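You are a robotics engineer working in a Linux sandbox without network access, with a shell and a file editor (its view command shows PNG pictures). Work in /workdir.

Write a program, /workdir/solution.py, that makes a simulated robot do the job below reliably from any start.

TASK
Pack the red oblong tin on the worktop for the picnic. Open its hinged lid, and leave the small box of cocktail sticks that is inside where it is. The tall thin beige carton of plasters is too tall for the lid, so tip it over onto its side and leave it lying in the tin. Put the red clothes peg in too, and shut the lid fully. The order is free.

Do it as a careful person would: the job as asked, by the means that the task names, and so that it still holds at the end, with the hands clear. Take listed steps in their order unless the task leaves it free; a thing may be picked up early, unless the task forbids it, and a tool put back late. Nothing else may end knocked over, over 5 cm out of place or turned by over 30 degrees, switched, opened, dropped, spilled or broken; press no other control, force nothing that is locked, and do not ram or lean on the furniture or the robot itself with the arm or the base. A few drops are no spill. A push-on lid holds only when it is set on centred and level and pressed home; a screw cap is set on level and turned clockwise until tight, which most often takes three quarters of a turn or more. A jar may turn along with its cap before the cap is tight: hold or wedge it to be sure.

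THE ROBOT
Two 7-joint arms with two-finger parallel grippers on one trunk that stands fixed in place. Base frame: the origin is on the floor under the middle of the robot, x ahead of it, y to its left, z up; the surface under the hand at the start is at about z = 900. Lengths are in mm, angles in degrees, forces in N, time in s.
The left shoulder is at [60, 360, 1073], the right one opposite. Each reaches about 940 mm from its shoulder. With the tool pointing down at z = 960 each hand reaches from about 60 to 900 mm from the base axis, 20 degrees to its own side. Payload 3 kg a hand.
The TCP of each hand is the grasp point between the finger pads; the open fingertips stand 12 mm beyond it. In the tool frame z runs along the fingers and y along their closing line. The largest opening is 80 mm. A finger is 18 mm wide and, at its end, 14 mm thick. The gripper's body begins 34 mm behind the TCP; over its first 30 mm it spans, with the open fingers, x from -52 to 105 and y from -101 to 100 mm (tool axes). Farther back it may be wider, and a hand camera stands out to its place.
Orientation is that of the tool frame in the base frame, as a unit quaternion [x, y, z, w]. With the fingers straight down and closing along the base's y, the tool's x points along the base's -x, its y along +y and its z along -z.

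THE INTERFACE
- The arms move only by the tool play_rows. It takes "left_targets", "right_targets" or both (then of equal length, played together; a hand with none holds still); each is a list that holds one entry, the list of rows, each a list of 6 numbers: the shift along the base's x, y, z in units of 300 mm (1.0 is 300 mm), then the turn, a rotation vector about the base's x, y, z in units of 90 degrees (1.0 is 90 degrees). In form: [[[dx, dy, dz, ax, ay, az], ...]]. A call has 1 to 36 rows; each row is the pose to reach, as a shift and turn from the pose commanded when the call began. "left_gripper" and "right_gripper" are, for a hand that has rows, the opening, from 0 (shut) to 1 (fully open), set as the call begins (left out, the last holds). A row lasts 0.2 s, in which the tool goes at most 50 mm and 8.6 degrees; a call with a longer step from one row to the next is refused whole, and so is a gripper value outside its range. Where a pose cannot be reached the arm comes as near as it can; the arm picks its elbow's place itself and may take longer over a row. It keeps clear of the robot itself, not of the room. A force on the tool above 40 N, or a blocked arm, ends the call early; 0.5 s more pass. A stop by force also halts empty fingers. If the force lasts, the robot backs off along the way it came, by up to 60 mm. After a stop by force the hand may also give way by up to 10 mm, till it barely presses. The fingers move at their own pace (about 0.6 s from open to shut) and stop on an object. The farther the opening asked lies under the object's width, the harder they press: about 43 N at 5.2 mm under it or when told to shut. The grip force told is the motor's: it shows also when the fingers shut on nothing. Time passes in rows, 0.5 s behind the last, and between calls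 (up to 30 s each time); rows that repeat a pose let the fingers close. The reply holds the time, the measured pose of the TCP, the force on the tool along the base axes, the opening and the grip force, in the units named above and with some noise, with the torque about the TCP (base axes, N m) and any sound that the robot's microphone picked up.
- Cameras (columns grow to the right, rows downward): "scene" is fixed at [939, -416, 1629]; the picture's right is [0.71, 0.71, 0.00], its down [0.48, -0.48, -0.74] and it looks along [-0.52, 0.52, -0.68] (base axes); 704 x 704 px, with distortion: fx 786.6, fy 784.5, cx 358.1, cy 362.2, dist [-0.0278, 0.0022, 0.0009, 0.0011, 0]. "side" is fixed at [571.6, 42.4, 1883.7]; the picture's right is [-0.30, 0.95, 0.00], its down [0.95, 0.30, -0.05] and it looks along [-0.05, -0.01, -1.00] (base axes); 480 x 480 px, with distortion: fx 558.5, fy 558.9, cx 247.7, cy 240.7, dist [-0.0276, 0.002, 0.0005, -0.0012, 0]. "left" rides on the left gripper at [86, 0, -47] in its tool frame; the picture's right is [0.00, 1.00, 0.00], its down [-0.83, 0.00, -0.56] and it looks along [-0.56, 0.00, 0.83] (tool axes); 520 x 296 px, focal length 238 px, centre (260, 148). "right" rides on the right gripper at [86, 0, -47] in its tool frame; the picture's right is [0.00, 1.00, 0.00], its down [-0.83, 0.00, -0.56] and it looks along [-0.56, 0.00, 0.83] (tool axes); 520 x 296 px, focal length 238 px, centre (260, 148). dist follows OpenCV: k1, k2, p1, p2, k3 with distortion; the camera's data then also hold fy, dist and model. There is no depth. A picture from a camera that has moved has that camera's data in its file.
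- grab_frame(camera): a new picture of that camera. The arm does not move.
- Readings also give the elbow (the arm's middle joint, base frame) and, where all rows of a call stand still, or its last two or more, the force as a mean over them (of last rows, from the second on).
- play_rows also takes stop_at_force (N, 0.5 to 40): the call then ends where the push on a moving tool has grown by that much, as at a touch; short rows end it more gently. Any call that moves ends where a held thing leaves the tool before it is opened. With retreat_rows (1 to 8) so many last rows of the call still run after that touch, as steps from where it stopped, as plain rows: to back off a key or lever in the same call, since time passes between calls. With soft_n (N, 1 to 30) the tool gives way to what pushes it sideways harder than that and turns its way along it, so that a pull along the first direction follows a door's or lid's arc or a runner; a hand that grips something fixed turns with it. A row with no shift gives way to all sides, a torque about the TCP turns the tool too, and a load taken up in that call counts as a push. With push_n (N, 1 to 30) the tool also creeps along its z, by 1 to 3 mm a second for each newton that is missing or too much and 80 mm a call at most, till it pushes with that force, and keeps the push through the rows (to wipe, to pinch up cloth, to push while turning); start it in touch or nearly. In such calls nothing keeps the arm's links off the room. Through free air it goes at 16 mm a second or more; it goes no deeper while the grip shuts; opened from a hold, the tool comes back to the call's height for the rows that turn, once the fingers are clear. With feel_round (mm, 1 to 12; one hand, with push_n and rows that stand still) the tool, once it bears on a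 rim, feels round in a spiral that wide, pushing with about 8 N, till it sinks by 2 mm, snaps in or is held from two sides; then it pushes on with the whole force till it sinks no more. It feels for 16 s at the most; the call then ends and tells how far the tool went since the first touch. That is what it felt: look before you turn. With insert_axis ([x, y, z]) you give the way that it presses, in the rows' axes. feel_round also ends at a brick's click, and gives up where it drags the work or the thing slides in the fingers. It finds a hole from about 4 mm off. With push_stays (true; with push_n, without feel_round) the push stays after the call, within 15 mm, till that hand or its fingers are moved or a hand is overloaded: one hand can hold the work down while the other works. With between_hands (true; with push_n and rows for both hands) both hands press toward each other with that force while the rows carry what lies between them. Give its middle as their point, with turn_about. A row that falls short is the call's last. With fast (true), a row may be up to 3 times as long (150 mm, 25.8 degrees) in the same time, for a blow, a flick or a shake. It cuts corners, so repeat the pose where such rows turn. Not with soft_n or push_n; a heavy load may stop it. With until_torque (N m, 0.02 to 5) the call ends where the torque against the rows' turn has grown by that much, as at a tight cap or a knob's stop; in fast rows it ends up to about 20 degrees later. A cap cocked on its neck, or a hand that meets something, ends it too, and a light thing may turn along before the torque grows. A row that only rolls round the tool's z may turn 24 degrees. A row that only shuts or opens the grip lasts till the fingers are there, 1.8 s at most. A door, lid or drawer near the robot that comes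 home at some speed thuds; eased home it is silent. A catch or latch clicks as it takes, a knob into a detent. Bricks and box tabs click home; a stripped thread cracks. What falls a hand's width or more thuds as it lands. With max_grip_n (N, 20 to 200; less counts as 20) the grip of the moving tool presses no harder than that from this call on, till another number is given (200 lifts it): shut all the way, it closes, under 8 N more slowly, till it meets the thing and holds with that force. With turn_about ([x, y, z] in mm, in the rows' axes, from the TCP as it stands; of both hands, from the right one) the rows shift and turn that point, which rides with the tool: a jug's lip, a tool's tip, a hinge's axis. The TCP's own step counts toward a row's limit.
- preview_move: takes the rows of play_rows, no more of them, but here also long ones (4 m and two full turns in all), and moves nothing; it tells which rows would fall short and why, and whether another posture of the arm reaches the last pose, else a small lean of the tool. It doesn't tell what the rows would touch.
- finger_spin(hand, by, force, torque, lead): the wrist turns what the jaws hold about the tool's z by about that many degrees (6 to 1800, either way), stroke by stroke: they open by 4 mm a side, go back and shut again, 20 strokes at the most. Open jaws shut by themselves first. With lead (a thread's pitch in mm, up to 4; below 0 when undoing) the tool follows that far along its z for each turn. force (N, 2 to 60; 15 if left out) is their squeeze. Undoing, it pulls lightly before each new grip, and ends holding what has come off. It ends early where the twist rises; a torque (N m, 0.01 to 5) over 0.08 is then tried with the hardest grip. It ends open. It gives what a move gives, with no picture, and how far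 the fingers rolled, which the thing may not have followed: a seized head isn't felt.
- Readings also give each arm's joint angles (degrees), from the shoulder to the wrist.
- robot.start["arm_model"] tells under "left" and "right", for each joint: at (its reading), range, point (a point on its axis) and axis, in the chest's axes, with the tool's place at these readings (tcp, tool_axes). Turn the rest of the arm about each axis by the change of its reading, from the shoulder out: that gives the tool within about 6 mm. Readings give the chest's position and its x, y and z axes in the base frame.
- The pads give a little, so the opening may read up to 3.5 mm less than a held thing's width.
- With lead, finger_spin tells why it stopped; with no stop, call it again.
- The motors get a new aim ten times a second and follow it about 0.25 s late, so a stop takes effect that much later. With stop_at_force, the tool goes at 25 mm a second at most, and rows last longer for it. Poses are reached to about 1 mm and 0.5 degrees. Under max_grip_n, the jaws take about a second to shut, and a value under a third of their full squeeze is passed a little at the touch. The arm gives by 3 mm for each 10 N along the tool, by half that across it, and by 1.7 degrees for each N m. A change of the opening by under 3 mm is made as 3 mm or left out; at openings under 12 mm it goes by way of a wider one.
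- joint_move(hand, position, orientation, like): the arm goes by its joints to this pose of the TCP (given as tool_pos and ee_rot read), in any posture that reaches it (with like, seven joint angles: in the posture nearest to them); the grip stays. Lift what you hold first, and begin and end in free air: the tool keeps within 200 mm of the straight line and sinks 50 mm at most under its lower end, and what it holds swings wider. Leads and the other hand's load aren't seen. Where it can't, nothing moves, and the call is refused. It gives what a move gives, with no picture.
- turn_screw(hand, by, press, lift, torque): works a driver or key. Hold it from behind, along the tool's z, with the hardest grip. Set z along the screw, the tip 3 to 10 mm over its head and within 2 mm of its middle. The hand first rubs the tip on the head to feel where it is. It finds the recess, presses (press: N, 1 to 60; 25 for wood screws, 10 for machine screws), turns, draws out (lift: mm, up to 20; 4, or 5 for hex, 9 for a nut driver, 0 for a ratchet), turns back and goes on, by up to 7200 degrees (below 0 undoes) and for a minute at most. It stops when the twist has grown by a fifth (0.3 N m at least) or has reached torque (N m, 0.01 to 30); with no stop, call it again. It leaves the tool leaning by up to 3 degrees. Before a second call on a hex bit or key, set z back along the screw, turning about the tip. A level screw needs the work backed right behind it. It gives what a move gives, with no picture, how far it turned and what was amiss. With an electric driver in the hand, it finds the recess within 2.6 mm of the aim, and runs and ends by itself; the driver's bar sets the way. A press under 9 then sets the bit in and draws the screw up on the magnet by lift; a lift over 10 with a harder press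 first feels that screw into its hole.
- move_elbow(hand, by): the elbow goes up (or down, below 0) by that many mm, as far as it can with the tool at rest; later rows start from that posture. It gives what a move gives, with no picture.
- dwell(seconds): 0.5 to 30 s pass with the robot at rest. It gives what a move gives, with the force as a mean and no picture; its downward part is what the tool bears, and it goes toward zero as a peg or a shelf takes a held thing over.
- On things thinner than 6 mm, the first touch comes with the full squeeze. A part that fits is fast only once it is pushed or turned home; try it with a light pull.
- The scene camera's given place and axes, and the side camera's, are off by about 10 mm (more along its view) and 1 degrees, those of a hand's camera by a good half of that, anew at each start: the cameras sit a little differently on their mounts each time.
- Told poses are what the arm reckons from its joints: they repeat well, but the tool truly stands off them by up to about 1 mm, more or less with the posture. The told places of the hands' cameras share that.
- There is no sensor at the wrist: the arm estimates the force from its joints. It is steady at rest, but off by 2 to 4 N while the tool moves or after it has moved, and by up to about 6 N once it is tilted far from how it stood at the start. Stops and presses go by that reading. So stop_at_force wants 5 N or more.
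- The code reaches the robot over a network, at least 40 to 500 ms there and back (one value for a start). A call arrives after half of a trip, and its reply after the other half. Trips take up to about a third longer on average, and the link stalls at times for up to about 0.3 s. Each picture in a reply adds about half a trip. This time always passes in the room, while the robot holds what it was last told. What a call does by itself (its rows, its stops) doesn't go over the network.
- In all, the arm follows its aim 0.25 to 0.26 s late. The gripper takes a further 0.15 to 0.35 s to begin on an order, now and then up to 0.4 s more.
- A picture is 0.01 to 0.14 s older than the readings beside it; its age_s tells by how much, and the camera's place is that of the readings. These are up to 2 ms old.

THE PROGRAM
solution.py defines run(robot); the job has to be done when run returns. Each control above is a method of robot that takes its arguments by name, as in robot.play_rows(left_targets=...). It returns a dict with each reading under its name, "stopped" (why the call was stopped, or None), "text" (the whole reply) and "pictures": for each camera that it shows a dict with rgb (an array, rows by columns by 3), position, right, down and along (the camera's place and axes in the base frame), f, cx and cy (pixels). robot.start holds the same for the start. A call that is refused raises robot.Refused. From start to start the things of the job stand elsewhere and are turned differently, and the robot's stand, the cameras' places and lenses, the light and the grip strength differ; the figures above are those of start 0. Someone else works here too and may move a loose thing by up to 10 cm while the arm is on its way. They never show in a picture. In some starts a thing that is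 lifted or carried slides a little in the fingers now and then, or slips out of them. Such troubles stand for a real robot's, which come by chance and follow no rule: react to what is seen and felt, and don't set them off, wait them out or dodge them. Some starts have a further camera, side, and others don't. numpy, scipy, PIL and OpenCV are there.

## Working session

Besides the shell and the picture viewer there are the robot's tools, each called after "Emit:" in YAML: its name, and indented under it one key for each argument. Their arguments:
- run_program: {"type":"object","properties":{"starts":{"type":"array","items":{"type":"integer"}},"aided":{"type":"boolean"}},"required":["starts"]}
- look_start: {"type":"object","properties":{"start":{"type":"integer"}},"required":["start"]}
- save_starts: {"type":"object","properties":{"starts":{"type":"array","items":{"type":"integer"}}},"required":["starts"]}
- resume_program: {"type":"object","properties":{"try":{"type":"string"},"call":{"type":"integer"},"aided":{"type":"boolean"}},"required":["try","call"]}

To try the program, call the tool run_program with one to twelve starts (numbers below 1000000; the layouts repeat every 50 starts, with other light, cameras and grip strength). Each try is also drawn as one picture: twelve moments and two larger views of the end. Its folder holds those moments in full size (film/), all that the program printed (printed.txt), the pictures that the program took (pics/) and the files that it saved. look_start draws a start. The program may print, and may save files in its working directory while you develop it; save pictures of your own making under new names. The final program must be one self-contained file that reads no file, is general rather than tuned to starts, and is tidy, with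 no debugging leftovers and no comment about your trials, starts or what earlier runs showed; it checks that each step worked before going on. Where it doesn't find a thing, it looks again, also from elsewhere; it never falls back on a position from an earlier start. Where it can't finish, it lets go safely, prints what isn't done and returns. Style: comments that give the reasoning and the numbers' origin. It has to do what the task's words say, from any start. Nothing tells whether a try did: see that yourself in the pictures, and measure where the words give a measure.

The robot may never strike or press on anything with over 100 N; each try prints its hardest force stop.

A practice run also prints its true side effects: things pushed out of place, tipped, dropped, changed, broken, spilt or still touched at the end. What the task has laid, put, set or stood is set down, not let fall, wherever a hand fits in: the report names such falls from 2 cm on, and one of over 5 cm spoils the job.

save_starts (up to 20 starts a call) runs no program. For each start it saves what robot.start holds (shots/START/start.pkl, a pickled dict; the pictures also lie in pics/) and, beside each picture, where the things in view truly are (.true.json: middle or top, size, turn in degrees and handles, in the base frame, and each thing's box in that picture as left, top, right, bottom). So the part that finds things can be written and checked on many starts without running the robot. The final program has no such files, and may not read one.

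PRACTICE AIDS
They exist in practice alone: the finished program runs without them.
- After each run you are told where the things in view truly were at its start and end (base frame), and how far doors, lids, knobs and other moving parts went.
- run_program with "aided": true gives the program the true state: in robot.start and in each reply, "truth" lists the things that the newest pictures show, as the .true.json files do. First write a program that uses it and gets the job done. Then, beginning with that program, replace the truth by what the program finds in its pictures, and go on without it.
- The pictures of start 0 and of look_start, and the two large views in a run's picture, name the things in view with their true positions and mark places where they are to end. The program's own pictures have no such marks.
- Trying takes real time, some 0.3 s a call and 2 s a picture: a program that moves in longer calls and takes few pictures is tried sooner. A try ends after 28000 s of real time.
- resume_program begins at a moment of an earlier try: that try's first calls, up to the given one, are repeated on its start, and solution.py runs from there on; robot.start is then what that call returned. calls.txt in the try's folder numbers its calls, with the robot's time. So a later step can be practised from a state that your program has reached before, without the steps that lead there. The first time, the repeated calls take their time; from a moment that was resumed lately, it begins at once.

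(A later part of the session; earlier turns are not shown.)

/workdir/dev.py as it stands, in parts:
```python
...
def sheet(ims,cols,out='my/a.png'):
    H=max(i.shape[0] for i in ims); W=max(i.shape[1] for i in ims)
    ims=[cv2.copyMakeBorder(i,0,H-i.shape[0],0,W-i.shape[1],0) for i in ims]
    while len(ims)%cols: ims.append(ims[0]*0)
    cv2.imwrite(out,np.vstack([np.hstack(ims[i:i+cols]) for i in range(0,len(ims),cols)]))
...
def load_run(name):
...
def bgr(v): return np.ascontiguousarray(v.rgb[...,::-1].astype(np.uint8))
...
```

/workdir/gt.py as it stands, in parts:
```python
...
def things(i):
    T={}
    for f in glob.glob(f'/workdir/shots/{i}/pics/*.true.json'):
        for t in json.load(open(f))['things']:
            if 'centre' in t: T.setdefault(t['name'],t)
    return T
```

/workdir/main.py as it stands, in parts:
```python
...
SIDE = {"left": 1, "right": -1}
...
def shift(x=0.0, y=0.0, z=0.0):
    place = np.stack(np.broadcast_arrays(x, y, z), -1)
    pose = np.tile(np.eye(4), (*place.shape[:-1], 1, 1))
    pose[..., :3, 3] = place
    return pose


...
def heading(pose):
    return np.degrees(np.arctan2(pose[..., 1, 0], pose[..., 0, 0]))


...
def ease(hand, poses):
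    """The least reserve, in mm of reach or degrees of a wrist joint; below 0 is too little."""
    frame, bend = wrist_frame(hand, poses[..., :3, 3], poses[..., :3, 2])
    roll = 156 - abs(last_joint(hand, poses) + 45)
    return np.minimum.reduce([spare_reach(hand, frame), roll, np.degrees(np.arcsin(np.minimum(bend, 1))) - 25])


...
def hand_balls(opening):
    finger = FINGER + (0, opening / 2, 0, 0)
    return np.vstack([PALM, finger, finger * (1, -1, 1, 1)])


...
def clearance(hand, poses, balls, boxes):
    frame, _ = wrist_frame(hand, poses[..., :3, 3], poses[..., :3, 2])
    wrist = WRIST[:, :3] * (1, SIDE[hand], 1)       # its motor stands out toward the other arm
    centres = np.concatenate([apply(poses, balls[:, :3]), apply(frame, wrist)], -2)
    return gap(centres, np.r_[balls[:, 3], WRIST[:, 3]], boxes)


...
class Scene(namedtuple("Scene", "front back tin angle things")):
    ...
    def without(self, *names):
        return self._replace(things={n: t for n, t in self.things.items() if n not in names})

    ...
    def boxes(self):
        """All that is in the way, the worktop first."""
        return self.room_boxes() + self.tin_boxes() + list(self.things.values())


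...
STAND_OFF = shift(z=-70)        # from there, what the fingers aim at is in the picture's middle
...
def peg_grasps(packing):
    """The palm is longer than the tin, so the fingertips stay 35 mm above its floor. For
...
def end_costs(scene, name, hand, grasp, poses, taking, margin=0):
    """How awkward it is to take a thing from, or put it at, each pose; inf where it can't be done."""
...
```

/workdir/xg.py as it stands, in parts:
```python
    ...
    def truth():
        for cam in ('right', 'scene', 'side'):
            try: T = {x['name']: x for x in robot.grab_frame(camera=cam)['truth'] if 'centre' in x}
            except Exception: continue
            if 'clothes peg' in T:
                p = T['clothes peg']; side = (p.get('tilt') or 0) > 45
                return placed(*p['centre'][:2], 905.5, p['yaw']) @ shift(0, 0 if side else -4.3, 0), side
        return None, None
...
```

Emit:
run_program:
  starts: [176,185,186,187,188,189,200,201,202,203,204,205]
  aided: true

```text
start 176: the program ran to its end; ended at 356 s after 147 calls; force stops 0; side effects: none; picture: runs/024_start176/film.png
truly, at the start (base frame, mm): crackers tin lid middle [565.0, 9.0, 985.0], turned to -0.0 degrees (shut 0.0, open 105.0); fabric plasters box middle [734.0, 234.0, 955.0], turned 81.0 degrees; clothes peg middle [663.0, -365.0, 905.0], turned -138.0 degrees; crackers tin middle [566.0, 9.0, 940.0], turned -90.0 degrees
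truly, at the end (base frame, mm): crackers tin lid middle [561.0, 8.0, 985.0], turned to -0.0 degrees (shut 0.0, open 105.0); fabric plasters box middle [562.0, 43.0, 939.0], turned 67.0 degrees; crackers tin top [562.0, 8.0, 904.0], turned -91.0 degrees; clothes peg middle [549.0, -4.0, 909.0], turned -4.0 degrees; crackers tin middle [562.0, 8.0, 940.0], turned -91.0 degrees
truly, parts that move: crackers tin lid turns from 0 (shut) to 105 (open) degrees: -0 at the start, -0 to 105 on the way, -0 at the end; clothes peg jaw turns from 0 (shut) to 17 (open) degrees: -0 at the start, -0 to -0 on the way, -0 at the end; coffee mill crank turns from 0 (shut) to 360 (open) degrees: 0 at the start, 0 to 0 on the way, 0 at the end; linen top drawer slides from 0 (shut) to 380 (open) mm: 0 at the start, 0 to 0 on the way, 0 at the end; coffee mill drawer slides from 0 (shut) to 75 (open) mm: -0 at the start, -0 to -0 on the way, -0 at the end; egg boiler switch turns from 0 (shut) to 30 (open) degrees: -0 at the start, -0 to -0 on the way, -0 at the end; milk frother button slides from 0 (shut) to 3 (open) mm: -0 at the start, -0 to -0 on the way, -0 at the end; baking drawer slides from 0 (shut) to 380 (open) mm: 0 at the start, 0 to 0 on the way, 0 at the end

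start 185: the program ran to its end; ended at 273 s after 116 calls; force stops 0; side effects: none; picture: runs/024_start185/film.png
truly, at the start (base frame, mm): crackers tin lid middle [620.0, -90.0, 985.0], turned to -0.0 degrees (shut 0.0, open 105.0); fabric plasters box middle [526.0, 268.0, 955.0], turned -171.0 degrees; clothes peg middle [658.0, -248.0, 905.0], turned 97.0 degrees; crackers tin middle [620.0, -89.0, 940.0], turned -32.0 degrees; clothes peg jaw middle [666.0, -247.0, 905.0], turned to -0.0 degrees (shut 0.0, open 17.0)
truly, at the end (base frame, mm): crackers tin lid middle [618.0, -92.0, 985.0], turned to -0.0 degrees (shut 0.0, open 105.0); fabric plasters box middle [589.0, -73.0, 939.0], turned -91.0 degrees; clothes peg middle [625.0, -111.0, 909.0], turned 61.0 degrees; crackers tin middle [618.0, -91.0, 940.0], turned -32.0 degrees
truly, parts that move: crackers tin lid turns from 0 (shut) to 105 (open) degrees: -0 at the start, -0 to 105 on the way, -0 at the end; clothes peg jaw turns from 0 (shut) to 17 (open) degrees: -0 at the start, -0 to -0 on the way, -0 at the end; baking drawer slides from 0 (shut) to 380 (open) mm: 0 at the start, 0 to 0 on the way, 0 at the end; linen top drawer slides from 0 (shut) to 380 (open) mm: 0 at the start, 0 to 0 on the way, 0 at the end; coffee mill drawer slides from 0 (shut) to 75 (open) mm: -0 at the start, -0 to -0 on the way, -0 at the end; egg boiler switch turns from 0 (shut) to 30 (open) degrees: -0 at the start, -0 to -0 on the way, -0 at the end; coffee mill crank turns from 0 (shut) to 360 (open) degrees: 0 at the start, 0 to 0 on the way, 0 at the end

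start 186: the program ran to its end; ended at 324 s after 140 calls; force stops 0; side effects: none; picture: runs/024_start186/film.png
truly, at the start (base frame, mm): crackers tin lid middle [662.0, 74.0, 985.0], turned to -0.0 degrees (shut 0.0, open 105.0); fabric plasters box middle [566.0, 222.0, 955.0], turned 62.0 degrees; clothes peg middle [688.0, -457.0, 905.0], turned -4.0 degrees; crackers tin middle [661.0, 74.0, 940.0], turned 88.0 degrees
truly, at the end (base frame, mm): crackers tin lid middle [664.0, 74.0, 985.0], turned to -0.0 degrees (shut 0.0, open 105.0); fabric plasters box middle [663.0, 39.0, 939.0], turned -145.0 degrees; crackers tin top [663.0, 74.0, 904.0], turned 88.0 degrees; clothes peg middle [667.0, 92.0, 909.0], turned 3.0 degrees; crackers tin middle [663.0, 74.0, 940.0], turned 88.0 degrees
truly, parts that move: crackers tin lid turns from 0 (shut) to 105 (open) degrees: -0 at the start, -0 to 105 on the way, -0 at the end; clothes peg jaw turns from 0 (shut) to 17 (open) degrees: -0 at the start, -0 to -0 on the way, -0 at the end; coffee mill crank turns from 0 (shut) to 360 (open) degrees: 0 at the start, 0 to 0 on the way, 0 at the end; egg boiler switch turns from 0 (shut) to 30 (open) degrees: -0 at the start, -0 to -0 on the way, -0 at the end; linen top drawer slides from 0 (shut) to 380 (open) mm: 0 at the start, 0 to 0 on the way, 0 at the end; baking drawer slides from 0 (shut) to 380 (open) mm: 0 at the start, 0 to 0 on the way, 0 at the end; tub drawer slides from 0 (shut) to 380 (open) mm: 0 at the start, 0 to 0 on the way, 0 at the end; coffee mill drawer slides from 0 (shut) to 75 (open) mm: -0 at the start, -0 to -0 on the way, -0 at the end

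start 187: the program ran to its end; ended at 359 s after 143 calls; force stops 0; side effects: none; picture: runs/024_start187/film.png
truly, at the start (base frame, mm): crackers tin lid middle [594.0, -114.0, 985.0], turned to -0.0 degrees (shut 0.0, open 105.0); fabric plasters box middle [695.0, 148.0, 955.0], turned -108.0 degrees; clothes peg middle [719.0, -309.0, 905.0], turned 109.0 degrees; crackers tin middle [594.0, -114.0, 940.0], turned -138.0 degrees; clothes peg jaw middle [727.0, -308.0, 905.0], turned to -0.0 degrees (shut 0.0, open 17.0); egg middle [824.0, -298.0, 931.0], turned 0.0 degrees
truly, at the end (base frame, mm): crackers tin lid middle [592.0, -111.0, 985.0], turned to -0.0 degrees (shut 0.0, open 105.0); fabric plasters box middle [620.0, -88.0, 939.0], turned 145.0 degrees; crackers tin top [592.0, -112.0, 904.0], turned -137.0 degrees; clothes peg middle [571.0, -113.0, 909.0], turned -41.0 degrees; crackers tin middle [592.0, -112.0, 940.0], turned -137.0 degrees
truly, parts that move: crackers tin lid turns from 0 (shut) to 105 (open) degrees: -0 at the start, -0 to 105 on the way, -0 at the end; clothes peg jaw turns from 0 (shut) to 17 (open) degrees: -0 at the start, -0 to -0 on the way, -0 at the end; coffee mill drawer slides from 0 (shut) to 75 (open) mm: -0 at the start, -0 to -0 on the way, -0 at the end; egg boiler switch turns from 0 (shut) to 30 (open) degrees: -0 at the start, -0 to -0 on the way, -0 at the end; linen top drawer slides from 0 (shut) to 380 (open) mm: 0 at the start, 0 to 0 on the way, 0 at the end; linen second drawer slides from 0 (shut) to 380 (open) mm: 0 at the start, 0 to 0 on the way, 0 at the end; egg boiler lid turns from 0 (shut) to 92 (open) degrees: -0 at the start, -0 to -0 on the way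, -0 at the end; tub drawer slides from 0 (shut) to 380 (open) mm: 0 at the start, 0 to 0 on the way, 0 at the end

start 188: the program ran to its end; ended at 398 s after 171 calls; force stops 0; side effects: none; picture: runs/024_start188/film.png
truly, at the start (base frame, mm): crackers tin lid middle [690.0, 12.0, 985.0], turned to -0.0 degrees (shut 0.0, open 105.0); fabric plasters box middle [581.0, 183.0, 955.0], turned -52.0 degrees; clothes peg middle [774.0, -163.0, 905.0], turned 45.0 degrees; crackers tin middle [689.0, 12.0, 940.0], turned 109.0 degrees
truly, at the end (base frame, mm): crackers tin lid middle [690.0, 13.0, 985.0], turned to -0.0 degrees (shut 0.0, open 105.0); fabric plasters box middle [694.0, -9.0, 939.0], turned 82.0 degrees; clothes peg middle [683.0, 42.0, 909.0], turned 25.0 degrees; crackers tin middle [689.0, 13.0, 940.0], turned 108.0 degrees
truly, parts that move: crackers tin lid turns from 0 (shut) to 105 (open) degrees: -0 at the start, -0 to 104.6 on the way, -0 at the end; clothes peg jaw turns from 0 (shut) to 17 (open) degrees: -0 at the start, -0 to -0 on the way, -0 at the end; linen top drawer slides from 0 (shut) to 380 (open) mm: 0 at the start, 0 to 0 on the way, 0 at the end; baking drawer slides from 0 (shut) to 380 (open) mm: 0 at the start, 0 to 0 on the way, 0 at the end; egg boiler switch turns from 0 (shut) to 30 (open) degrees: -0 at the start, -0 to -0 on the way, -0 at the end; egg boiler lid turns from 0 (shut) to 92 (open) degrees: -0 at the start, -0 to -0 on the way, -0 at the end; coffee mill drawer slides from 0 (shut) to 75 (open) mm: -0 at the start, -0 to -0 on the way, -0 at the end
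Looking again: the peg isn't where it was.

start 189: the program ran to its end; ended at 656 s after 256 calls; force stops 0; side effects: none; picture: runs/024_start189/film.png
truly, at the start (base frame, mm): crackers tin lid middle [637.0, -118.0, 985.0], turned to -0.0 degrees (shut 0.0, open 105.0); fabric plasters box middle [642.0, 415.0, 955.0], turned -124.0 degrees; clothes peg middle [737.0, -251.0, 905.0], turned -52.0 degrees; crackers tin middle [637.0, -119.0, 940.0], turned 172.0 degrees; clothes peg jaw middle [730.0, -256.0, 905.0], turned to -0.0 degrees (shut 0.0, open 17.0); egg middle [824.0, -350.0, 931.0], turned 0.0 degrees; egg middle [824.0, -402.0, 931.0], turned 0.0 degrees; egg middle [824.0, -298.0, 931.0], turned 0.0 degrees; tumbler middle [830.0, -530.0, 955.0], turned 0.0 degrees
truly, at the end (base frame, mm): crackers tin lid middle [638.0, -114.0, 985.0], turned to -0.0 degrees (shut 0.0, open 105.0); fabric plasters box middle [662.0, -117.0, 939.0], turned 114.0 degrees; crackers tin top [638.0, -115.0, 904.0], turned 172.0 degrees; clothes peg middle [617.0, -106.0, 909.0], turned 84.0 degrees; crackers tin middle [638.0, -115.0, 940.0], turned 172.0 degrees
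truly, parts that move: crackers tin lid turns from 0 (shut) to 105 (open) degrees: -0 at the start, -0 to 104.6 on the way, -0 at the end; clothes peg jaw turns from 0 (shut) to 17 (open) degrees: -0 at the start, -0 to -0 on the way, -0 at the end; coffee mill crank turns from 0 (shut) to 360 (open) degrees: 0 at the start, 0 to 0 on the way, 0 at the end; coffee mill drawer slides from 0 (shut) to 75 (open) mm: -0 at the start, -0 to -0 on the way, -0 at the end; egg boiler switch turns from 0 (shut) to 30 (open) degrees: -0 at the start, -0 to -0 on the way, -0 at the end; baking drawer slides from 0 (shut) to 380 (open) mm: 0 at the start, 0 to 0 on the way, 0 at the end; milk frother button slides from 0 (shut) to 3 (open) mm: -0 at the start, -0 to -0 on the way, -0 at the end; linen top drawer slides from 0 (shut) to 380 (open) mm: 0 at the start, 0 to 0 on the way, 0 at the end
Looking again: the left hand met something or lost what it held.
Looking again: the right hand met something or lost what it held.

start 200: the program ran to its end; ended at 334 s after 139 calls; force stops 0; side effects: none; picture: runs/024_start200/film.png
truly, at the start (base frame, mm): crackers tin lid middle [595.0, -84.0, 985.0], turned to -0.0 degrees (shut 0.0, open 105.0); fabric plasters box middle [614.0, 203.0, 955.0], turned -73.0 degrees; clothes peg middle [568.0, -247.0, 905.0], turned 43.0 degrees; crackers tin middle [595.0, -84.0, 940.0], turned 142.0 degrees; clothes peg jaw middle [573.0, -254.0, 905.0], turned to -0.0 degrees (shut 0.0, open 17.0)
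truly, at the end (base frame, mm): crackers tin lid middle [598.0, -81.0, 985.0], turned to -0.0 degrees (shut 0.0, open 105.0); fabric plasters box middle [626.0, -104.0, 939.0], turned 104.0 degrees; crackers tin top [597.0, -82.0, 904.0], turned 142.0 degrees; clothes peg middle [583.0, -65.0, 909.0], turned 54.0 degrees; crackers tin middle [597.0, -82.0, 940.0], turned 142.0 degrees
truly, parts that move: crackers tin lid turns from 0 (shut) to 105 (open) degrees: -0 at the start, -0 to 105 on the way, -0 at the end; clothes peg jaw turns from 0 (shut) to 17 (open) degrees: -0 at the start, -0 to -0 on the way, -0 at the end; coffee mill crank turns from 0 (shut) to 360 (open) degrees: 0 at the start, 0 to 0 on the way, 0 at the end; citrus press lever turns from -75 (shut) to 0 (open) degrees: -75 at the start, -75 to -75 on the way, -75 at the end; coffee mill drawer slides from 0 (shut) to 75 (open) mm: -0 at the start, -0 to -0 on the way, -0 at the end; linen top drawer slides from 0 (shut) to 380 (open) mm: 0 at the start, 0 to 0 on the way, 0 at the end; linen second drawer slides from 0 (shut) to 380 (open) mm: 0 at the start, 0 to 0 on the way, 0 at the end

start 201: the program ran to its end; ended at 379 s after 122 calls; force stops 0; side effects: none; picture: runs/024_start201/film.png
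truly, at the start (base frame, mm): crackers tin lid middle [702.0, 23.0, 985.0], turned to -0.0 degrees (shut 0.0, open 105.0); fabric plasters box middle [697.0, 380.0, 955.0], turned -98.0 degrees; clothes peg middle [740.0, -244.0, 905.0], turned 20.0 degrees; crackers tin middle [703.0, 23.0, 940.0], turned -85.0 degrees; clothes peg jaw middle [741.0, -252.0, 905.0], turned to -0.0 degrees (shut 0.0, open 17.0)
truly, at the end (base frame, mm): crackers tin lid middle [787.0, 29.0, 1045.0], turned to 105.0 degrees (shut 0.0, open 105.0); fabric plasters box middle [700.0, 59.0, 939.0], turned -111.0 degrees; crackers tin top [702.0, 22.0, 904.0], turned -85.0 degrees; clothes peg middle [813.0, -230.0, 905.0], turned 3.0 degrees; crackers tin middle [702.0, 22.0, 940.0], turned -85.0 degrees
truly, parts that move: crackers tin lid turns from 0 (shut) to 105 (open) degrees: -0 at the start, -0 to 105 on the way, 105 at the end; clothes peg jaw turns from 0 (shut) to 17 (open) degrees: -0 at the start, -0 to -0 on the way, -0 at the end; coffee mill crank turns from 0 (shut) to 360 (open) degrees: 0 at the start, 0 to 0 on the way, 0 at the end; coffee mill drawer slides from 0 (shut) to 75 (open) mm: -0 at the start, -0 to -0 on the way, -0 at the end; egg boiler switch turns from 0 (shut) to 30 (open) degrees: -0 at the start, -0 to -0 on the way, -0 at the end; linen top drawer slides from 0 (shut) to 380 (open) mm: 0 at the start, 0 to 0 on the way, 0 at the end; baking drawer slides from 0 (shut) to 380 (open) mm: 0 at the start, 0 to 0 on the way, 0 at the end; milk frother button slides from 0 (shut) to 3 (open) mm: -0 at the start, -0 to -0 on the way, -0 at the end
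Looking again: the peg isn't in the fingers as it should be.
Not done: packing the peg, shutting the lid on them; no hand can bring the peg into the tin.

start 202: the program ran to its end; ended at 480 s after 195 calls; force stops 0; side effects: none; picture: runs/024_start202/film.png
truly, at the start (base frame, mm): crackers tin lid middle [626.0, -15.0, 985.0], turned to -0.0 degrees (shut 0.0, open 105.0); fabric plasters box middle [649.0, 372.0, 955.0], turned -113.0 degrees; clothes peg middle [618.0, -165.0, 905.0], turned -28.0 degrees; crackers tin middle [626.0, -14.0, 940.0], turned -6.0 degrees; clothes peg jaw middle [613.0, -172.0, 905.0], turned to -0.0 degrees (shut 0.0, open 17.0); egg middle [824.0, -298.0, 931.0], turned 0.0 degrees; egg middle [824.0, -350.0, 931.0], turned 0.0 degrees; egg middle [824.0, -402.0, 931.0], turned 0.0 degrees; juice glass middle [840.0, -170.0, 945.0], turned 0.0 degrees
truly, at the end (base frame, mm): crackers tin lid middle [625.0, -17.0, 985.0], turned to -0.0 degrees (shut 0.0, open 105.0); fabric plasters box middle [590.0, -13.0, 939.0], turned 99.0 degrees; clothes peg middle [647.0, -23.0, 909.0], turned -97.0 degrees; crackers tin middle [625.0, -17.0, 940.0], turned -6.0 degrees
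truly, parts that move: crackers tin lid turns from 0 (shut) to 105 (open) degrees: -0 at the start, -0 to 105 on the way, -0 at the end; clothes peg jaw turns from 0 (shut) to 17 (open) degrees: -0 at the start, -0 to -0 on the way, -0 at the end; coffee mill crank turns from 0 (shut) to 360 (open) degrees: 0 at the start, 0 to 0 on the way, 0 at the end; coffee mill drawer slides from 0 (shut) to 75 (open) mm: -0 at the start, -0 to -0 on the way, -0 at the end; egg boiler switch turns from 0 (shut) to 30 (open) degrees: -0 at the start, -0 to -0 on the way, -0 at the end; baking drawer slides from 0 (shut) to 380 (open) mm: 0 at the start, 0 to 0 on the way, 0 at the end; linen top drawer slides from 0 (shut) to 380 (open) mm: 0 at the start, 0 to 0 on the way, 0 at the end; egg boiler lid turns from 0 (shut) to 92 (open) degrees: -0 at the start, -0 to -0 on the way, -0 at the end
Looking again: the fingers met something on their way to the peg.

start 203: the program ran to its end; ended at 329 s after 142 calls; force stops 0; side effects: clothes peg was let fall 4 cm into its place; picture: runs/024_start203/film.png
truly, at the start (base frame, mm): crackers tin lid middle [698.0, -177.0, 985.0], turned to -0.0 degrees (shut 0.0, open 105.0); fabric plasters box middle [741.0, 234.0, 955.0], turned 167.0 degrees; clothes peg middle [786.0, -332.0, 905.0], turned -106.0 degrees; crackers tin middle [698.0, -178.0, 940.0], turned 157.0 degrees
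truly, at the end (base frame, mm): crackers tin lid middle [698.0, -173.0, 985.0], turned to -0.0 degrees (shut 0.0, open 105.0); fabric plasters box middle [709.0, -178.0, 939.0], turned 100.0 degrees; clothes peg middle [688.0, -146.0, 906.0], turned -95.0 degrees; crackers tin middle [698.0, -174.0, 940.0], turned 158.0 degrees
truly, parts that move: crackers tin lid turns from 0 (shut) to 105 (open) degrees: -0 at the start, -0 to 102.9 on the way, -0 at the end; clothes peg jaw turns from 0 (shut) to 17 (open) degrees: -0 at the start, -0 to -0 on the way, -0 at the end; linen top drawer slides from 0 (shut) to 380 (open) mm: 0 at the start, 0 to 0 on the way, 0 at the end; milk frother button slides from 0 (shut) to 3 (open) mm: -0 at the start, -0 to -0 on the way, -0 at the end; coffee mill drawer slides from 0 (shut) to 75 (open) mm: -0 at the start, -0 to -0 on the way, -0 at the end; coffee mill crank turns from 0 (shut) to 360 (open) degrees: 0 at the start, 0 to 0 on the way, 0 at the end; linen second drawer slides from 0 (shut) to 380 (open) mm: 0 at the start, 0 to 0 on the way, 0 at the end; egg boiler switch turns from 0 (shut) to 30 (open) degrees: -0 at the start, -0 to -0 on the way, -0 at the end

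start 204: the program ran to its end; ended at 393 s after 145 calls; force stops 0; side effects: none; picture: runs/024_start204/film.png
truly, at the start (base frame, mm): crackers tin lid middle [565.0, -116.0, 985.0], turned to -0.0 degrees (shut 0.0, open 105.0); fabric plasters box middle [634.0, 457.0, 955.0], turned 78.0 degrees; clothes peg middle [648.0, -279.0, 905.0], turned 87.0 degrees; crackers tin middle [566.0, -116.0, 940.0], turned -74.0 degrees; clothes peg jaw middle [656.0, -280.0, 905.0], turned to -0.0 degrees (shut 0.0, open 17.0)
truly, at the end (base frame, mm): crackers tin lid middle [562.0, -118.0, 985.0], turned to -0.0 degrees (shut 0.0, open 105.0); fabric plasters box middle [553.0, -84.0, 939.0], turned -151.0 degrees; crackers tin top [563.0, -118.0, 904.0], turned -74.0 degrees; clothes peg middle [557.0, -141.0, 909.0], turned 24.0 degrees; crackers tin middle [563.0, -118.0, 940.0], turned -74.0 degrees
truly, parts that move: crackers tin lid turns from 0 (shut) to 105 (open) degrees: -0 at the start, -0 to 105 on the way, -0 at the end; clothes peg jaw turns from 0 (shut) to 17 (open) degrees: -0 at the start, -0 to -0 on the way, -0 at the end; coffee mill crank turns from 0 (shut) to 360 (open) degrees: 0 at the start, 0 to 0 on the way, 0 at the end; coffee mill drawer slides from 0 (shut) to 75 (open) mm: -0 at the start, -0 to -0 on the way, -0 at the end; egg boiler switch turns from 0 (shut) to 30 (open) degrees: -0 at the start, -0 to -0 on the way, -0 at the end; baking drawer slides from 0 (shut) to 380 (open) mm: 0 at the start, 0 to 0 on the way, 0 at the end; milk frother button slides from 0 (shut) to 3 (open) mm: -0 at the start, -0 to -0 on the way, -0 at the end; linen top drawer slides from 0 (shut) to 380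 (open) mm: 0 at the start, 0 to 0 on the way, 0 at the end

start 205: the program ran to its end; ended at 414 s after 168 calls; force stops 0; side effects: none; picture: runs/024_start205/film.png
truly, at the start (base frame, mm): crackers tin lid middle [589.0, 23.0, 985.0], turned to -0.0 degrees (shut 0.0, open 105.0); fabric plasters box middle [711.0, 309.0, 955.0], turned 14.0 degrees; clothes peg middle [600.0, -167.0, 905.0], turned 140.0 degrees; crackers tin middle [590.0, 23.0, 940.0], turned -81.0 degrees; clothes peg jaw middle [606.0, -161.0, 905.0], turned to -0.0 degrees (shut 0.0, open 17.0); juice glass middle [840.0, -170.0, 945.0], turned 0.0 degrees; egg middle [824.0, -298.0, 931.0], turned 0.0 degrees; egg middle [824.0, -350.0, 931.0], turned 0.0 degrees
truly, at the end (base frame, mm): crackers tin lid middle [588.0, 23.0, 985.0], turned to -0.0 degrees (shut 0.0, open 105.0); fabric plasters box middle [584.0, 58.0, 939.0], turned 57.0 degrees; clothes peg middle [576.0, 7.0, 909.0], turned 9.0 degrees; crackers tin middle [589.0, 23.0, 940.0], turned -82.0 degrees
truly, parts that move: crackers tin lid turns from 0 (shut) to 105 (open) degrees: -0 at the start, -0 to 104.4 on the way, -0 at the end; clothes peg jaw turns from 0 (shut) to 17 (open) degrees: -0 at the start, -0 to -0 on the way, -0 at the end; coffee mill drawer slides from 0 (shut) to 75 (open) mm: -0 at the start, -0 to -0 on the way, -0 at the end; egg boiler switch turns from 0 (shut) to 30 (open) degrees: -0 at the start, -0 to -0 on the way, -0 at the end; milk frother button slides from 0 (shut) to 3 (open) mm: -0 at the start, -0 to -0 on the way, -0 at the end; linen top drawer slides from 0 (shut) to 380 (open) mm: 0 at the start, 0 to 0 on the way, 0 at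 the end; linen second drawer slides from 0 (shut) to 380 (open) mm: 0 at the start, 0 to 0 on the way, 0 at the end
Looking again: the left hand didn't get where it was sent.
```

```bash
cd /workdir && cat runs/024_start201/log.txt | cut -c1-220; echo; grep -h -B6 MISHAP runs/024_start202/log.txt runs/024_start205/log.txt runs/024_start189/log.txt | cut -c1-260
```

```text
   41 v7 tin (703.3 22.8 900.0|-174.9 p-0.0) 0.00 0.66
   41 v7 carton (696.8 380.2 955.0|83.3 p-0.0)h110 0.67
   41 v7 peg (741.6 -249.0 905.5|19.7 p-0.0)h11 0.73
   79 v8 lettering [0.26 None]
   84 v8 move carton left (662.0 200.0 935.0|83.6 p90.0) 0.00 (646.7 237.0 955.0|112.5 p45.0)
   90 v9 carton (697.3 380.4 955.0|82.5 p-0.0)h110 0.71 (697.5 380.6 955.0|82.1 p-0.0)h110 0.70
  100 v10 width 24.40 25
  103 v11 width 24.40 25
  113 v12 width 24.40 25
  113 v12 call 40 STOP {}
  116 v12 put short 1.37 STOP
  123 v13 carton (665.0 200.8 935.0|114.6 p-0.0)h70 0.80 (586.4 241.0 935.0|106.0 p-0.0)h70 0.43
  130 v13 move peg right (707.0 -200.0 905.5|0.0 p-0.0) 11.00 (685.0 -200.0 913.2|180.0 p0.0)
  138 v14 peg (741.8 -249.0 905.5|19.3 p-0.0)h11 0.73 (741.9 -248.8 905.5|19.7 p-0.0)h11 0.73
  148 v15 width 0.00 12
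  156 v15 MISHAP the peg isn't in the fingers as it should be
  195 v23 tin (703.5 22.9 900.0|-174.9 p-0.0) 0.00 0.65
  195 v23 carton (663.0 200.5 935.0|112.8 p-0.0)h70 0.78
  195 v23 peg (814.0 -236.0 905.5|3.2 p-0.0)h11 0.72
  233 v24 lettering [0.28 None]
  233 v24 lid left 10.00 0.00
  245 v25 tin (704.5 23.4 900.0|-174.6 p-0.0) 0.00 0.64
  262 v25 lid short 0.58 27.90 None
  268 v25 lid left 20.00 0.00
  270 v26 tin (702.5 22.4 900.0|-175.2 p-0.0) 70.70 0.45
  281 v26 push short 0.85 None
  286 v27 tin (703.0 22.4 900.0|-175.2 p-0.0) 104.00 0.68
  286 v27 inside sticks (709.0 -41.2 916.5|3.7 p-0.0)h25 0.72 (-0.7 63.9 16.5|178.9 p-0.0)
  286 v27 move carton left (700.0 58.2 939.0|-175.2 p-0.0) 0.00 (700.0 58.2 952.0|-175.2 p-0.0)
  322 v28 carton (662.8 201.0 935.0|112.5 p-0.0)h70 0.82 (645.6 242.8 935.0|112.2 p-0.0)h70 0.75
  333 v29 width 24.40 25
  336 v30 width 24.40 25
  344 v31 width 24.40 25
  344 v31 tin (703.5 22.9 900.0|-175.8 p-0.0) 102.20 0.59
  351 v31 put short 0.87 None
  365 v32 tin (703.0 22.9 900.0|-175.2 p-0.0) 103.40 0.65
  365 v32 inside carton (700.3 59.1 939.0|5.1 p-0.0)h70 0.83 (-0.3 -36.3 39.0|-179.7 p-0.0)
  378 v32 cpu 140.35

  205 v19 push short 0.88 None
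  210 v20 tin (625.7 -16.1 900.0|-96.3 p-0.0) 103.40 0.63
  210 v20 inside sticks (689.1 -22.1 916.5|84.0 p-0.0)h25 0.85 (-1.0 63.6 16.5|-179.7 p-0.0)
  214 v20 move peg right (642.7 -26.1 928.2|83.7 p33.0) 0 (640.6 -45.0 952.1|-96.3 p-7.0)
  222 v21 peg (610.0 -431.2 905.5|133.0 p-0.0)h11 0.57 (613.9 -435.6 905.5|132.3 p-0.0)h11 0.44
  222 v21 call 93 STOP {}
  232 v21 MISHAP the fingers met something on their way to the peg
--
   36 v7 tin (589.4 22.3 900.0|-171.5 p-0.0) 0.00 0.61
   36 v7 carton (710.4 308.6 955.0|14.2 p-0.0)h110 0.65
   36 v7 peg (603.3 -164.1 905.5|140.5 p-0.0)h11 0.68
   36 v7 lettering [None 0.02]
   72 v7 move carton left (666.0 280.0 935.0|61.1 p90.0) 10.00 (666.0 320.0 955.0|90.0 p15.0)
   77 v7 call 25  {'left hand out of reach, approached as far as the arm can': 'row 2 (row 2: joint 6 at its end (1 is at the shoulder); short by 13.0 mm and 2.0 degrees)'}
   79 v7 MISHAP the left hand didn't get where it was sent
--
  239 v25 inside sticks (573.2 -106.7 916.5|78.3 p-0.0)h25 0.66 (-0.3 64.5 16.5|-3.8 p-0.0)
  246 v25 move peg left (620.5 -104.8 928.2|82.0 p33.0) 0 (617.8 -123.7 952.1|82.0 p7.0)
  251 v26 peg (620.8 282.2 905.5|90.8 p-0.0)h11 0.76 (620.8 282.2 905.5|90.8 p-0.0)h11 0.76
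  261 v27 width 10.40 10
  263 v28 width 10.40 10
  265 v28 call 117 STOP {}
  270 v28 MISHAP the left hand met something or lost what it held
--
  346 v37 peg (627.3 80.5 905.5|80.1 p-0.0)h11 0.68
  346 v37 move peg right (621.0 240.0 905.5|-157.5 p-0.0) 65.00 (621.0 240.0 915.6|112.5 p-20.0)
  366 v38 peg (627.1 81.0 905.5|79.7 p-0.0)h11 0.53 (627.1 81.0 905.5|79.7 p-0.0)h11 0.53
  375 v39 width 71.60 72
  377 v40 width 71.60 72
  384 v40 call 154 STOP {}
  390 v40 MISHAP the right hand met something or lost what it held
```

View /workdir/runs/024_start201/film.png

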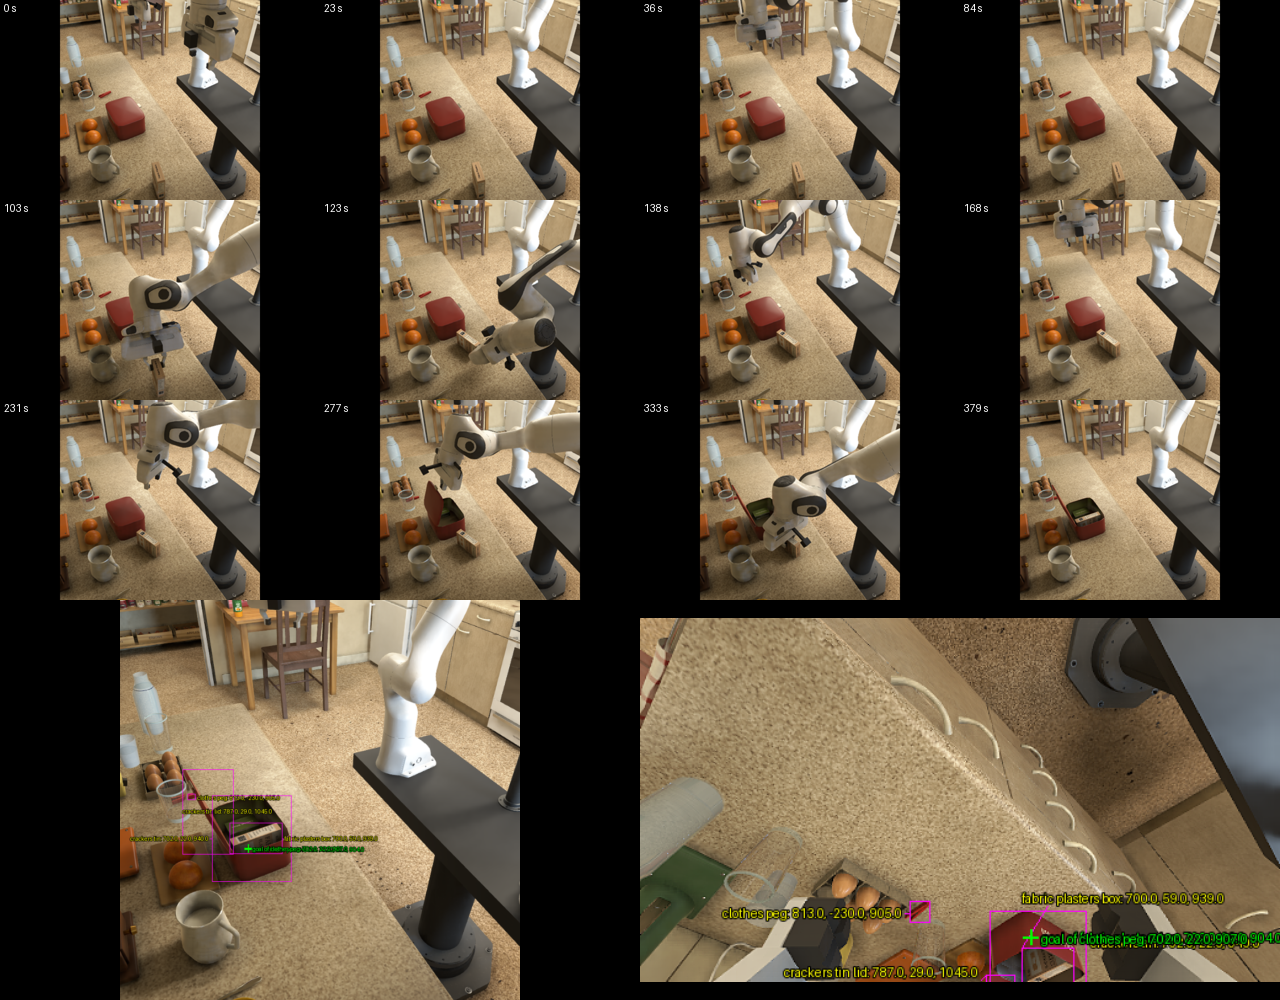

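```bash
cd /workdir && cat > t27.py <<'EOF'
from dev import *
V,C=load_run('024_start201')
for i in (14,15,16,23,24):
    t=V[i].truth.get('clothes peg'); print(i, t and (t['centre'],t['yaw']))
s=V[25].scene; print(s.front,s.back,s.angle,{n:(t.pose[:3,3],heading(t.pose)) for n,t in s.things.items()})
for deeper in (0,18,40):
    sc=s._replace(back=s.back+deeper)
    pose=sc.things['peg'].pose
    for packing in (True,False):
        print(deeper,packing,[(h[0],np.round(g.hold[:3,3]),round(c)) for h in SIDE for g in peg_grasps(packing) for c in [end_costs(sc,'peg',h,g,pose[None],True)[0]] if c<np.inf])
allt={}
for v in V:
    for n,t in v.truth.items(): allt.setdefault(n,t)
for n,t in allt.items():
    if t['centre'][2]>890 and t['centre'][0]>700: print(n,t['centre'],t.get('size'),t['yaw'])
sheet([bgr(V[i]) for i in (15,20,21,22,23,19)],2)
EOF
python3 t27.py
```

```text
14 ([740.0, -244.0, 905.0], 20.0)
15 ([813.0, -230.0, 905.0], 3.0)
16 ([813.0, -230.0, 905.0], 3.0)
23 ([813.0, -230.0, 905.0], 3.0)
24 ([813.0, -230.0, 905.0], 3.0)
512.0 800.0 0.0 {'carton': (array([663.02, 200.52, 935.  ]), np.float64(112.76136363636364)), 'peg': (array([ 814. , -236. ,  905.5]), np.float64(3.194444444444445))}
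0 True []
0 False []
18 True []
18 False []
40 True []
40 False []Traceback (most recent call last):
  File "/workdir/t27.py", line 15, in <module>
    if t['centre'][2]>890 and t['centre'][0]>700: print(n,t['centre'],t.get('size'),t['yaw'])
                                                                                    ~^^^^^^^
KeyError: 'yaw'
```

View /workdir/my/a.png

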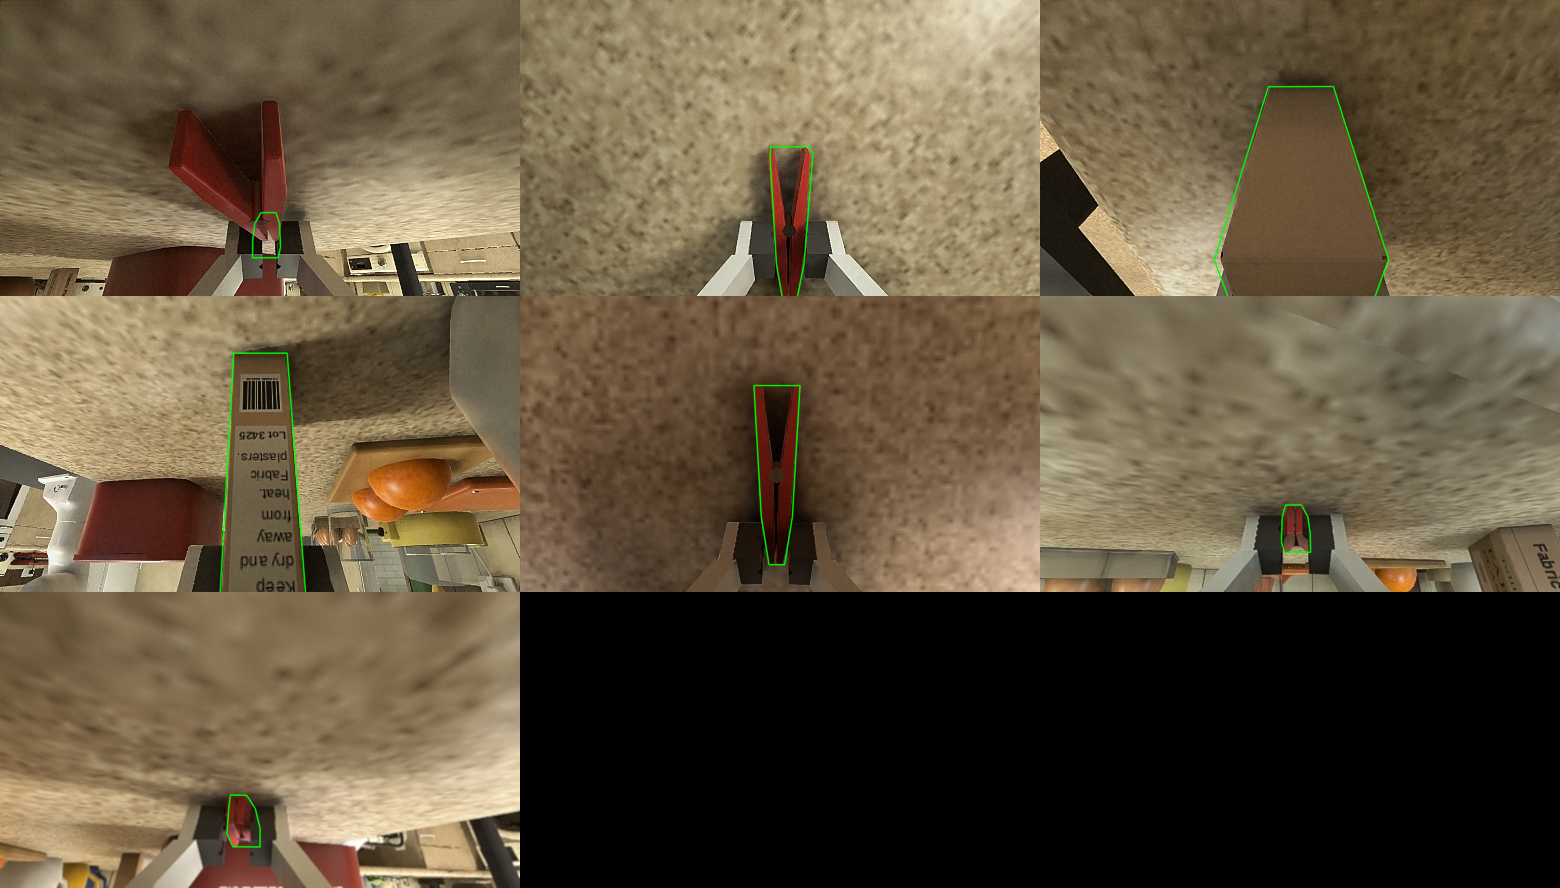

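```bash
cd /workdir && sed -i "s/t.get('size'),t\['yaw'\]/t.get('size'),t.get('yaw')/" t27.py && cat >> t27.py <<'EOF'
sc=s._replace(back=s.back+40)
pose=sc.things['peg'].pose
worktop,*others=sc.without('peg').boxes()
for g in peg_grasps(True)+[g for g in peg_grasps(False) if g.opening==40]:
    tool=pose@g.reach
    ways=np.array([tool,shift(z=25)@tool,tool@STAND_OFF])
    print(np.round(g.hold[:3,3]),np.round(tool[:3,2],2),np.round(tool[:3,0],2),'ease',ease('right',ways).round(),'room',[clearance('right',ways,hand_balls(g.opening),[b]).round() for b in others[:3]], clearance('right',ways,hand_balls(g.opening),others[3:]).round(),clearance('right',ways[:1],hand_balls(g.opening),[worktop]).round(1))
EOF
python3 t27.py | tail -n +13
```

```text
crackers tin lid [702.0, 23.0, 985.0] None None
clothes peg [740.0, -244.0, 905.0] [72.0, 8.0, 11.0] 20.0
crackers tin [703.0, 23.0, 940.0] [180.0, 130.0, 80.0] -85.0
milk jug [840.0, 252.0, 955.0] [122.0, 86.0, 111.0] 130.0
orange half [860.0, 60.0, 929.0] [70.0, 70.0, 36.0] 0.0
fruit board [860.0, 20.0, 905.0] [120.0, 190.0, 11.0] 0.0
yellow mug [826.0, 458.0, 948.0] [115.0, 78.0, 95.0] 150.0
teaspoon [850.0, 350.0, 904.0] [135.0, 26.0, 8.0] 10.0
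blue mug [819.0, 584.0, 948.0] [115.0, 78.0, 95.0] -160.0
coffee mill crank [1050.0, 105.0, 1122.0] None None
coffee mill drawer [1027.0, 180.0, 932.0] None None
clothes peg jaw [741.0, -252.0, 905.0] None None
juice glass [840.0, -170.0, 945.0] [70.0, 67.0, 90.0] 0.0
egg [824.0, -298.0, 931.0] [43.0, 43.0, 56.0] 0.0
tumbler [830.0, -530.0, 955.0] [68.0, 65.0, 110.0] 0.0
egg tray [850.0, -350.0, 921.0] [164.0, 112.0, 42.0] -90.0
egg boiler switch [951.0, -340.0, 929.0] None None
milk frother button [998.0, 450.0, 928.0] None None
coffee mill [1050.0, 180.0, 996.0] [150.0, 150.0, 193.0] -90.0
frother jug [1064.0, 434.0, 989.0] [137.0, 92.0, 115.0] -135.0
milk frother [1064.0, 450.0, 916.0] [136.0, 168.0, 32.0] -90.0
egg boiler beaker [930.0, -480.0, 943.0] [62.0, 59.0, 85.0] 0.0
soda bottle [840.0, -670.0, 1000.0] [76.0, 72.0, 200.0] 0.0
cocktail sticks box [708.0, -41.0, 916.0] [75.0, 40.0, 25.0] 5.0
citrus press lever [1074.0, -80.0, 1267.0] None None
[-29.   0.  10.] [ 0.44  0.02 -0.9 ] [-0.9  -0.05 -0.44] ease [-4. -1. -0.] room [array([ 8., 10., 52.]), array([33., 33., 69.]), array([138., 138., 169.])] [73. 73. 77.] [1.7]
[-29.   0.  10.] [ 0.44  0.02 -0.9 ] [0.9  0.05 0.44] ease [-4. -1. -0.] room [array([-6., 19., 52.]), array([-20.,   0.,  46.]), array([ 85.,  85., 116.])] [73. 73. 77.] [1.7]
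[-22.   0.   8.] [ 0.  0. -1.] [-1.   -0.06 -0.  ] ease [37. 39. 44.] room [array([-25., -19.,  17.]), array([-0., -0., 12.]), array([105., 105., 105.])] [74. 75. 84.] [1.2]
[-6.  0.  8.] [ 0.  0. -1.] [-1.   -0.06 -0.  ] ease [40. 38. 32.] room [array([-41., -19.,   1.]), array([-16., -16.,   7.]), array([89., 89., 89.])] [76. 76. 85.] [1.2]
[-22.   0.   8.] [ 0.  0. -1.] [1.   0.06 0.  ] ease [27. 27. 27.] room [array([-43., -18.,  17.]), array([-62., -37.,   8.]), array([43., 43., 43.])] [74. 75. 84.] [1.2]
[-6.  0.  8.] [ 0.  0. -1.] [1.   0.06 0.  ] ease [27. 27. 27.] room [array([-43., -19.,   1.]), array([-62., -37.,   8.]), array([27., 27., 27.])] [76. 76. 85.] [1.2]
[-22.   0.  10.] [-0.34 -0.02 -0.94] [-0.94 -0.05  0.34] ease [-21. -24. -53.] room [array([-42., -32.,  -9.]), array([-27., -21., -10.]), array([27., 27.,  3.])] [76. 76. 90.] [2.3]
[-6.  0. 10.] [-0.34 -0.02 -0.94] [-0.94 -0.05  0.34] ease [-37. -39. -69.] room [array([-57., -32., -20.]), array([-43., -36., -10.]), array([ 11.,  11., -13.])] [79. 79. 96.] [2.3]
[-22.   0.  10.] [-0.34 -0.02 -0.94] [ 0.94  0.05 -0.34] ease [-21. -24. -53.] room [array([-76., -51., -10.]), array([-76., -70., -29.]), array([27., 27.,  3.])] [76. 76. 90.] [2.3]
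[-6.  0. 10.] [-0.34 -0.02 -0.94] [ 0.94  0.05 -0.34] ease [-37. -39. -69.] room [array([-76., -51., -20.]), array([-92., -70., -29.]), array([ 11.,  11., -13.])] [79. 79. 96.] [2.3]
[-22.   0.  10.] [ 0.34  0.02 -0.94] [-0.94 -0.05 -0.34] ease [ 6.  8. 10.] room [array([-5., -2., 38.]), array([20., 20., 51.]), array([125., 125., 149.])] [73. 74. 79.] [2.3]
[-6.  0. 10.] [ 0.34  0.02 -0.94] [-0.94 -0.05 -0.34] ease [ 8. 10. 11.] room [array([-21.,  -7.,  22.]), array([ 4.,  4., 38.]), array([109., 109., 133.])] [74. 75. 80.] [2.3]
[-22.   0.  10.] [ 0.34  0.02 -0.94] [0.94 0.05 0.34] ease [ 6.  8. 10.] room [array([-12.,  13.,  38.]), array([-31.,  -6.,  35.]), array([69., 69., 92.])] [73. 74. 79.] [2.3]
[-6.  0. 10.] [ 0.34  0.02 -0.94] [0.94 0.05 0.34] ease [ 8. 10. 11.] room [array([-12.,  -3.,  22.]), array([-31.,  -6.,  35.]), array([53., 53., 76.])] [74. 75. 80.] [2.3]
[-22.   0.  11.] [-0.57 -0.03 -0.82] [-0.82 -0.05  0.57] ease [ -79.  -81. -125.] room [array([-58., -46., -22.]), array([-42., -39., -33.]), array([-29., -29., -69.])] [78. 78. 99.] [2.7]
[-6.  0. 11.] [-0.57 -0.03 -0.82] [-0.82 -0.05  0.57] ease [ -95.  -97. -141.] room [array([-65., -46., -32.]), array([-58., -49., -33.]), array([-45., -45., -85.])] [ 83.  83. 108.] [2.7]
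[-22.   0.  11.] [-0.57 -0.03 -0.82] [ 0.82  0.05 -0.57] ease [ -79.  -81. -125.] room [array([-103.,  -79.,  -46.]), array([-78., -78., -65.]), array([-29., -29., -69.])] [78. 78. 99.] [-11.6]
[-6.  0. 11.] [-0.57 -0.03 -0.82] [ 0.82  0.05 -0.57] ease [ -95.  -97. -141.] room [array([-104.,  -79.,  -46.]), array([-94., -94., -65.]), array([-45., -45., -85.])] [ 83.  83. 108.] [-11.6]
```

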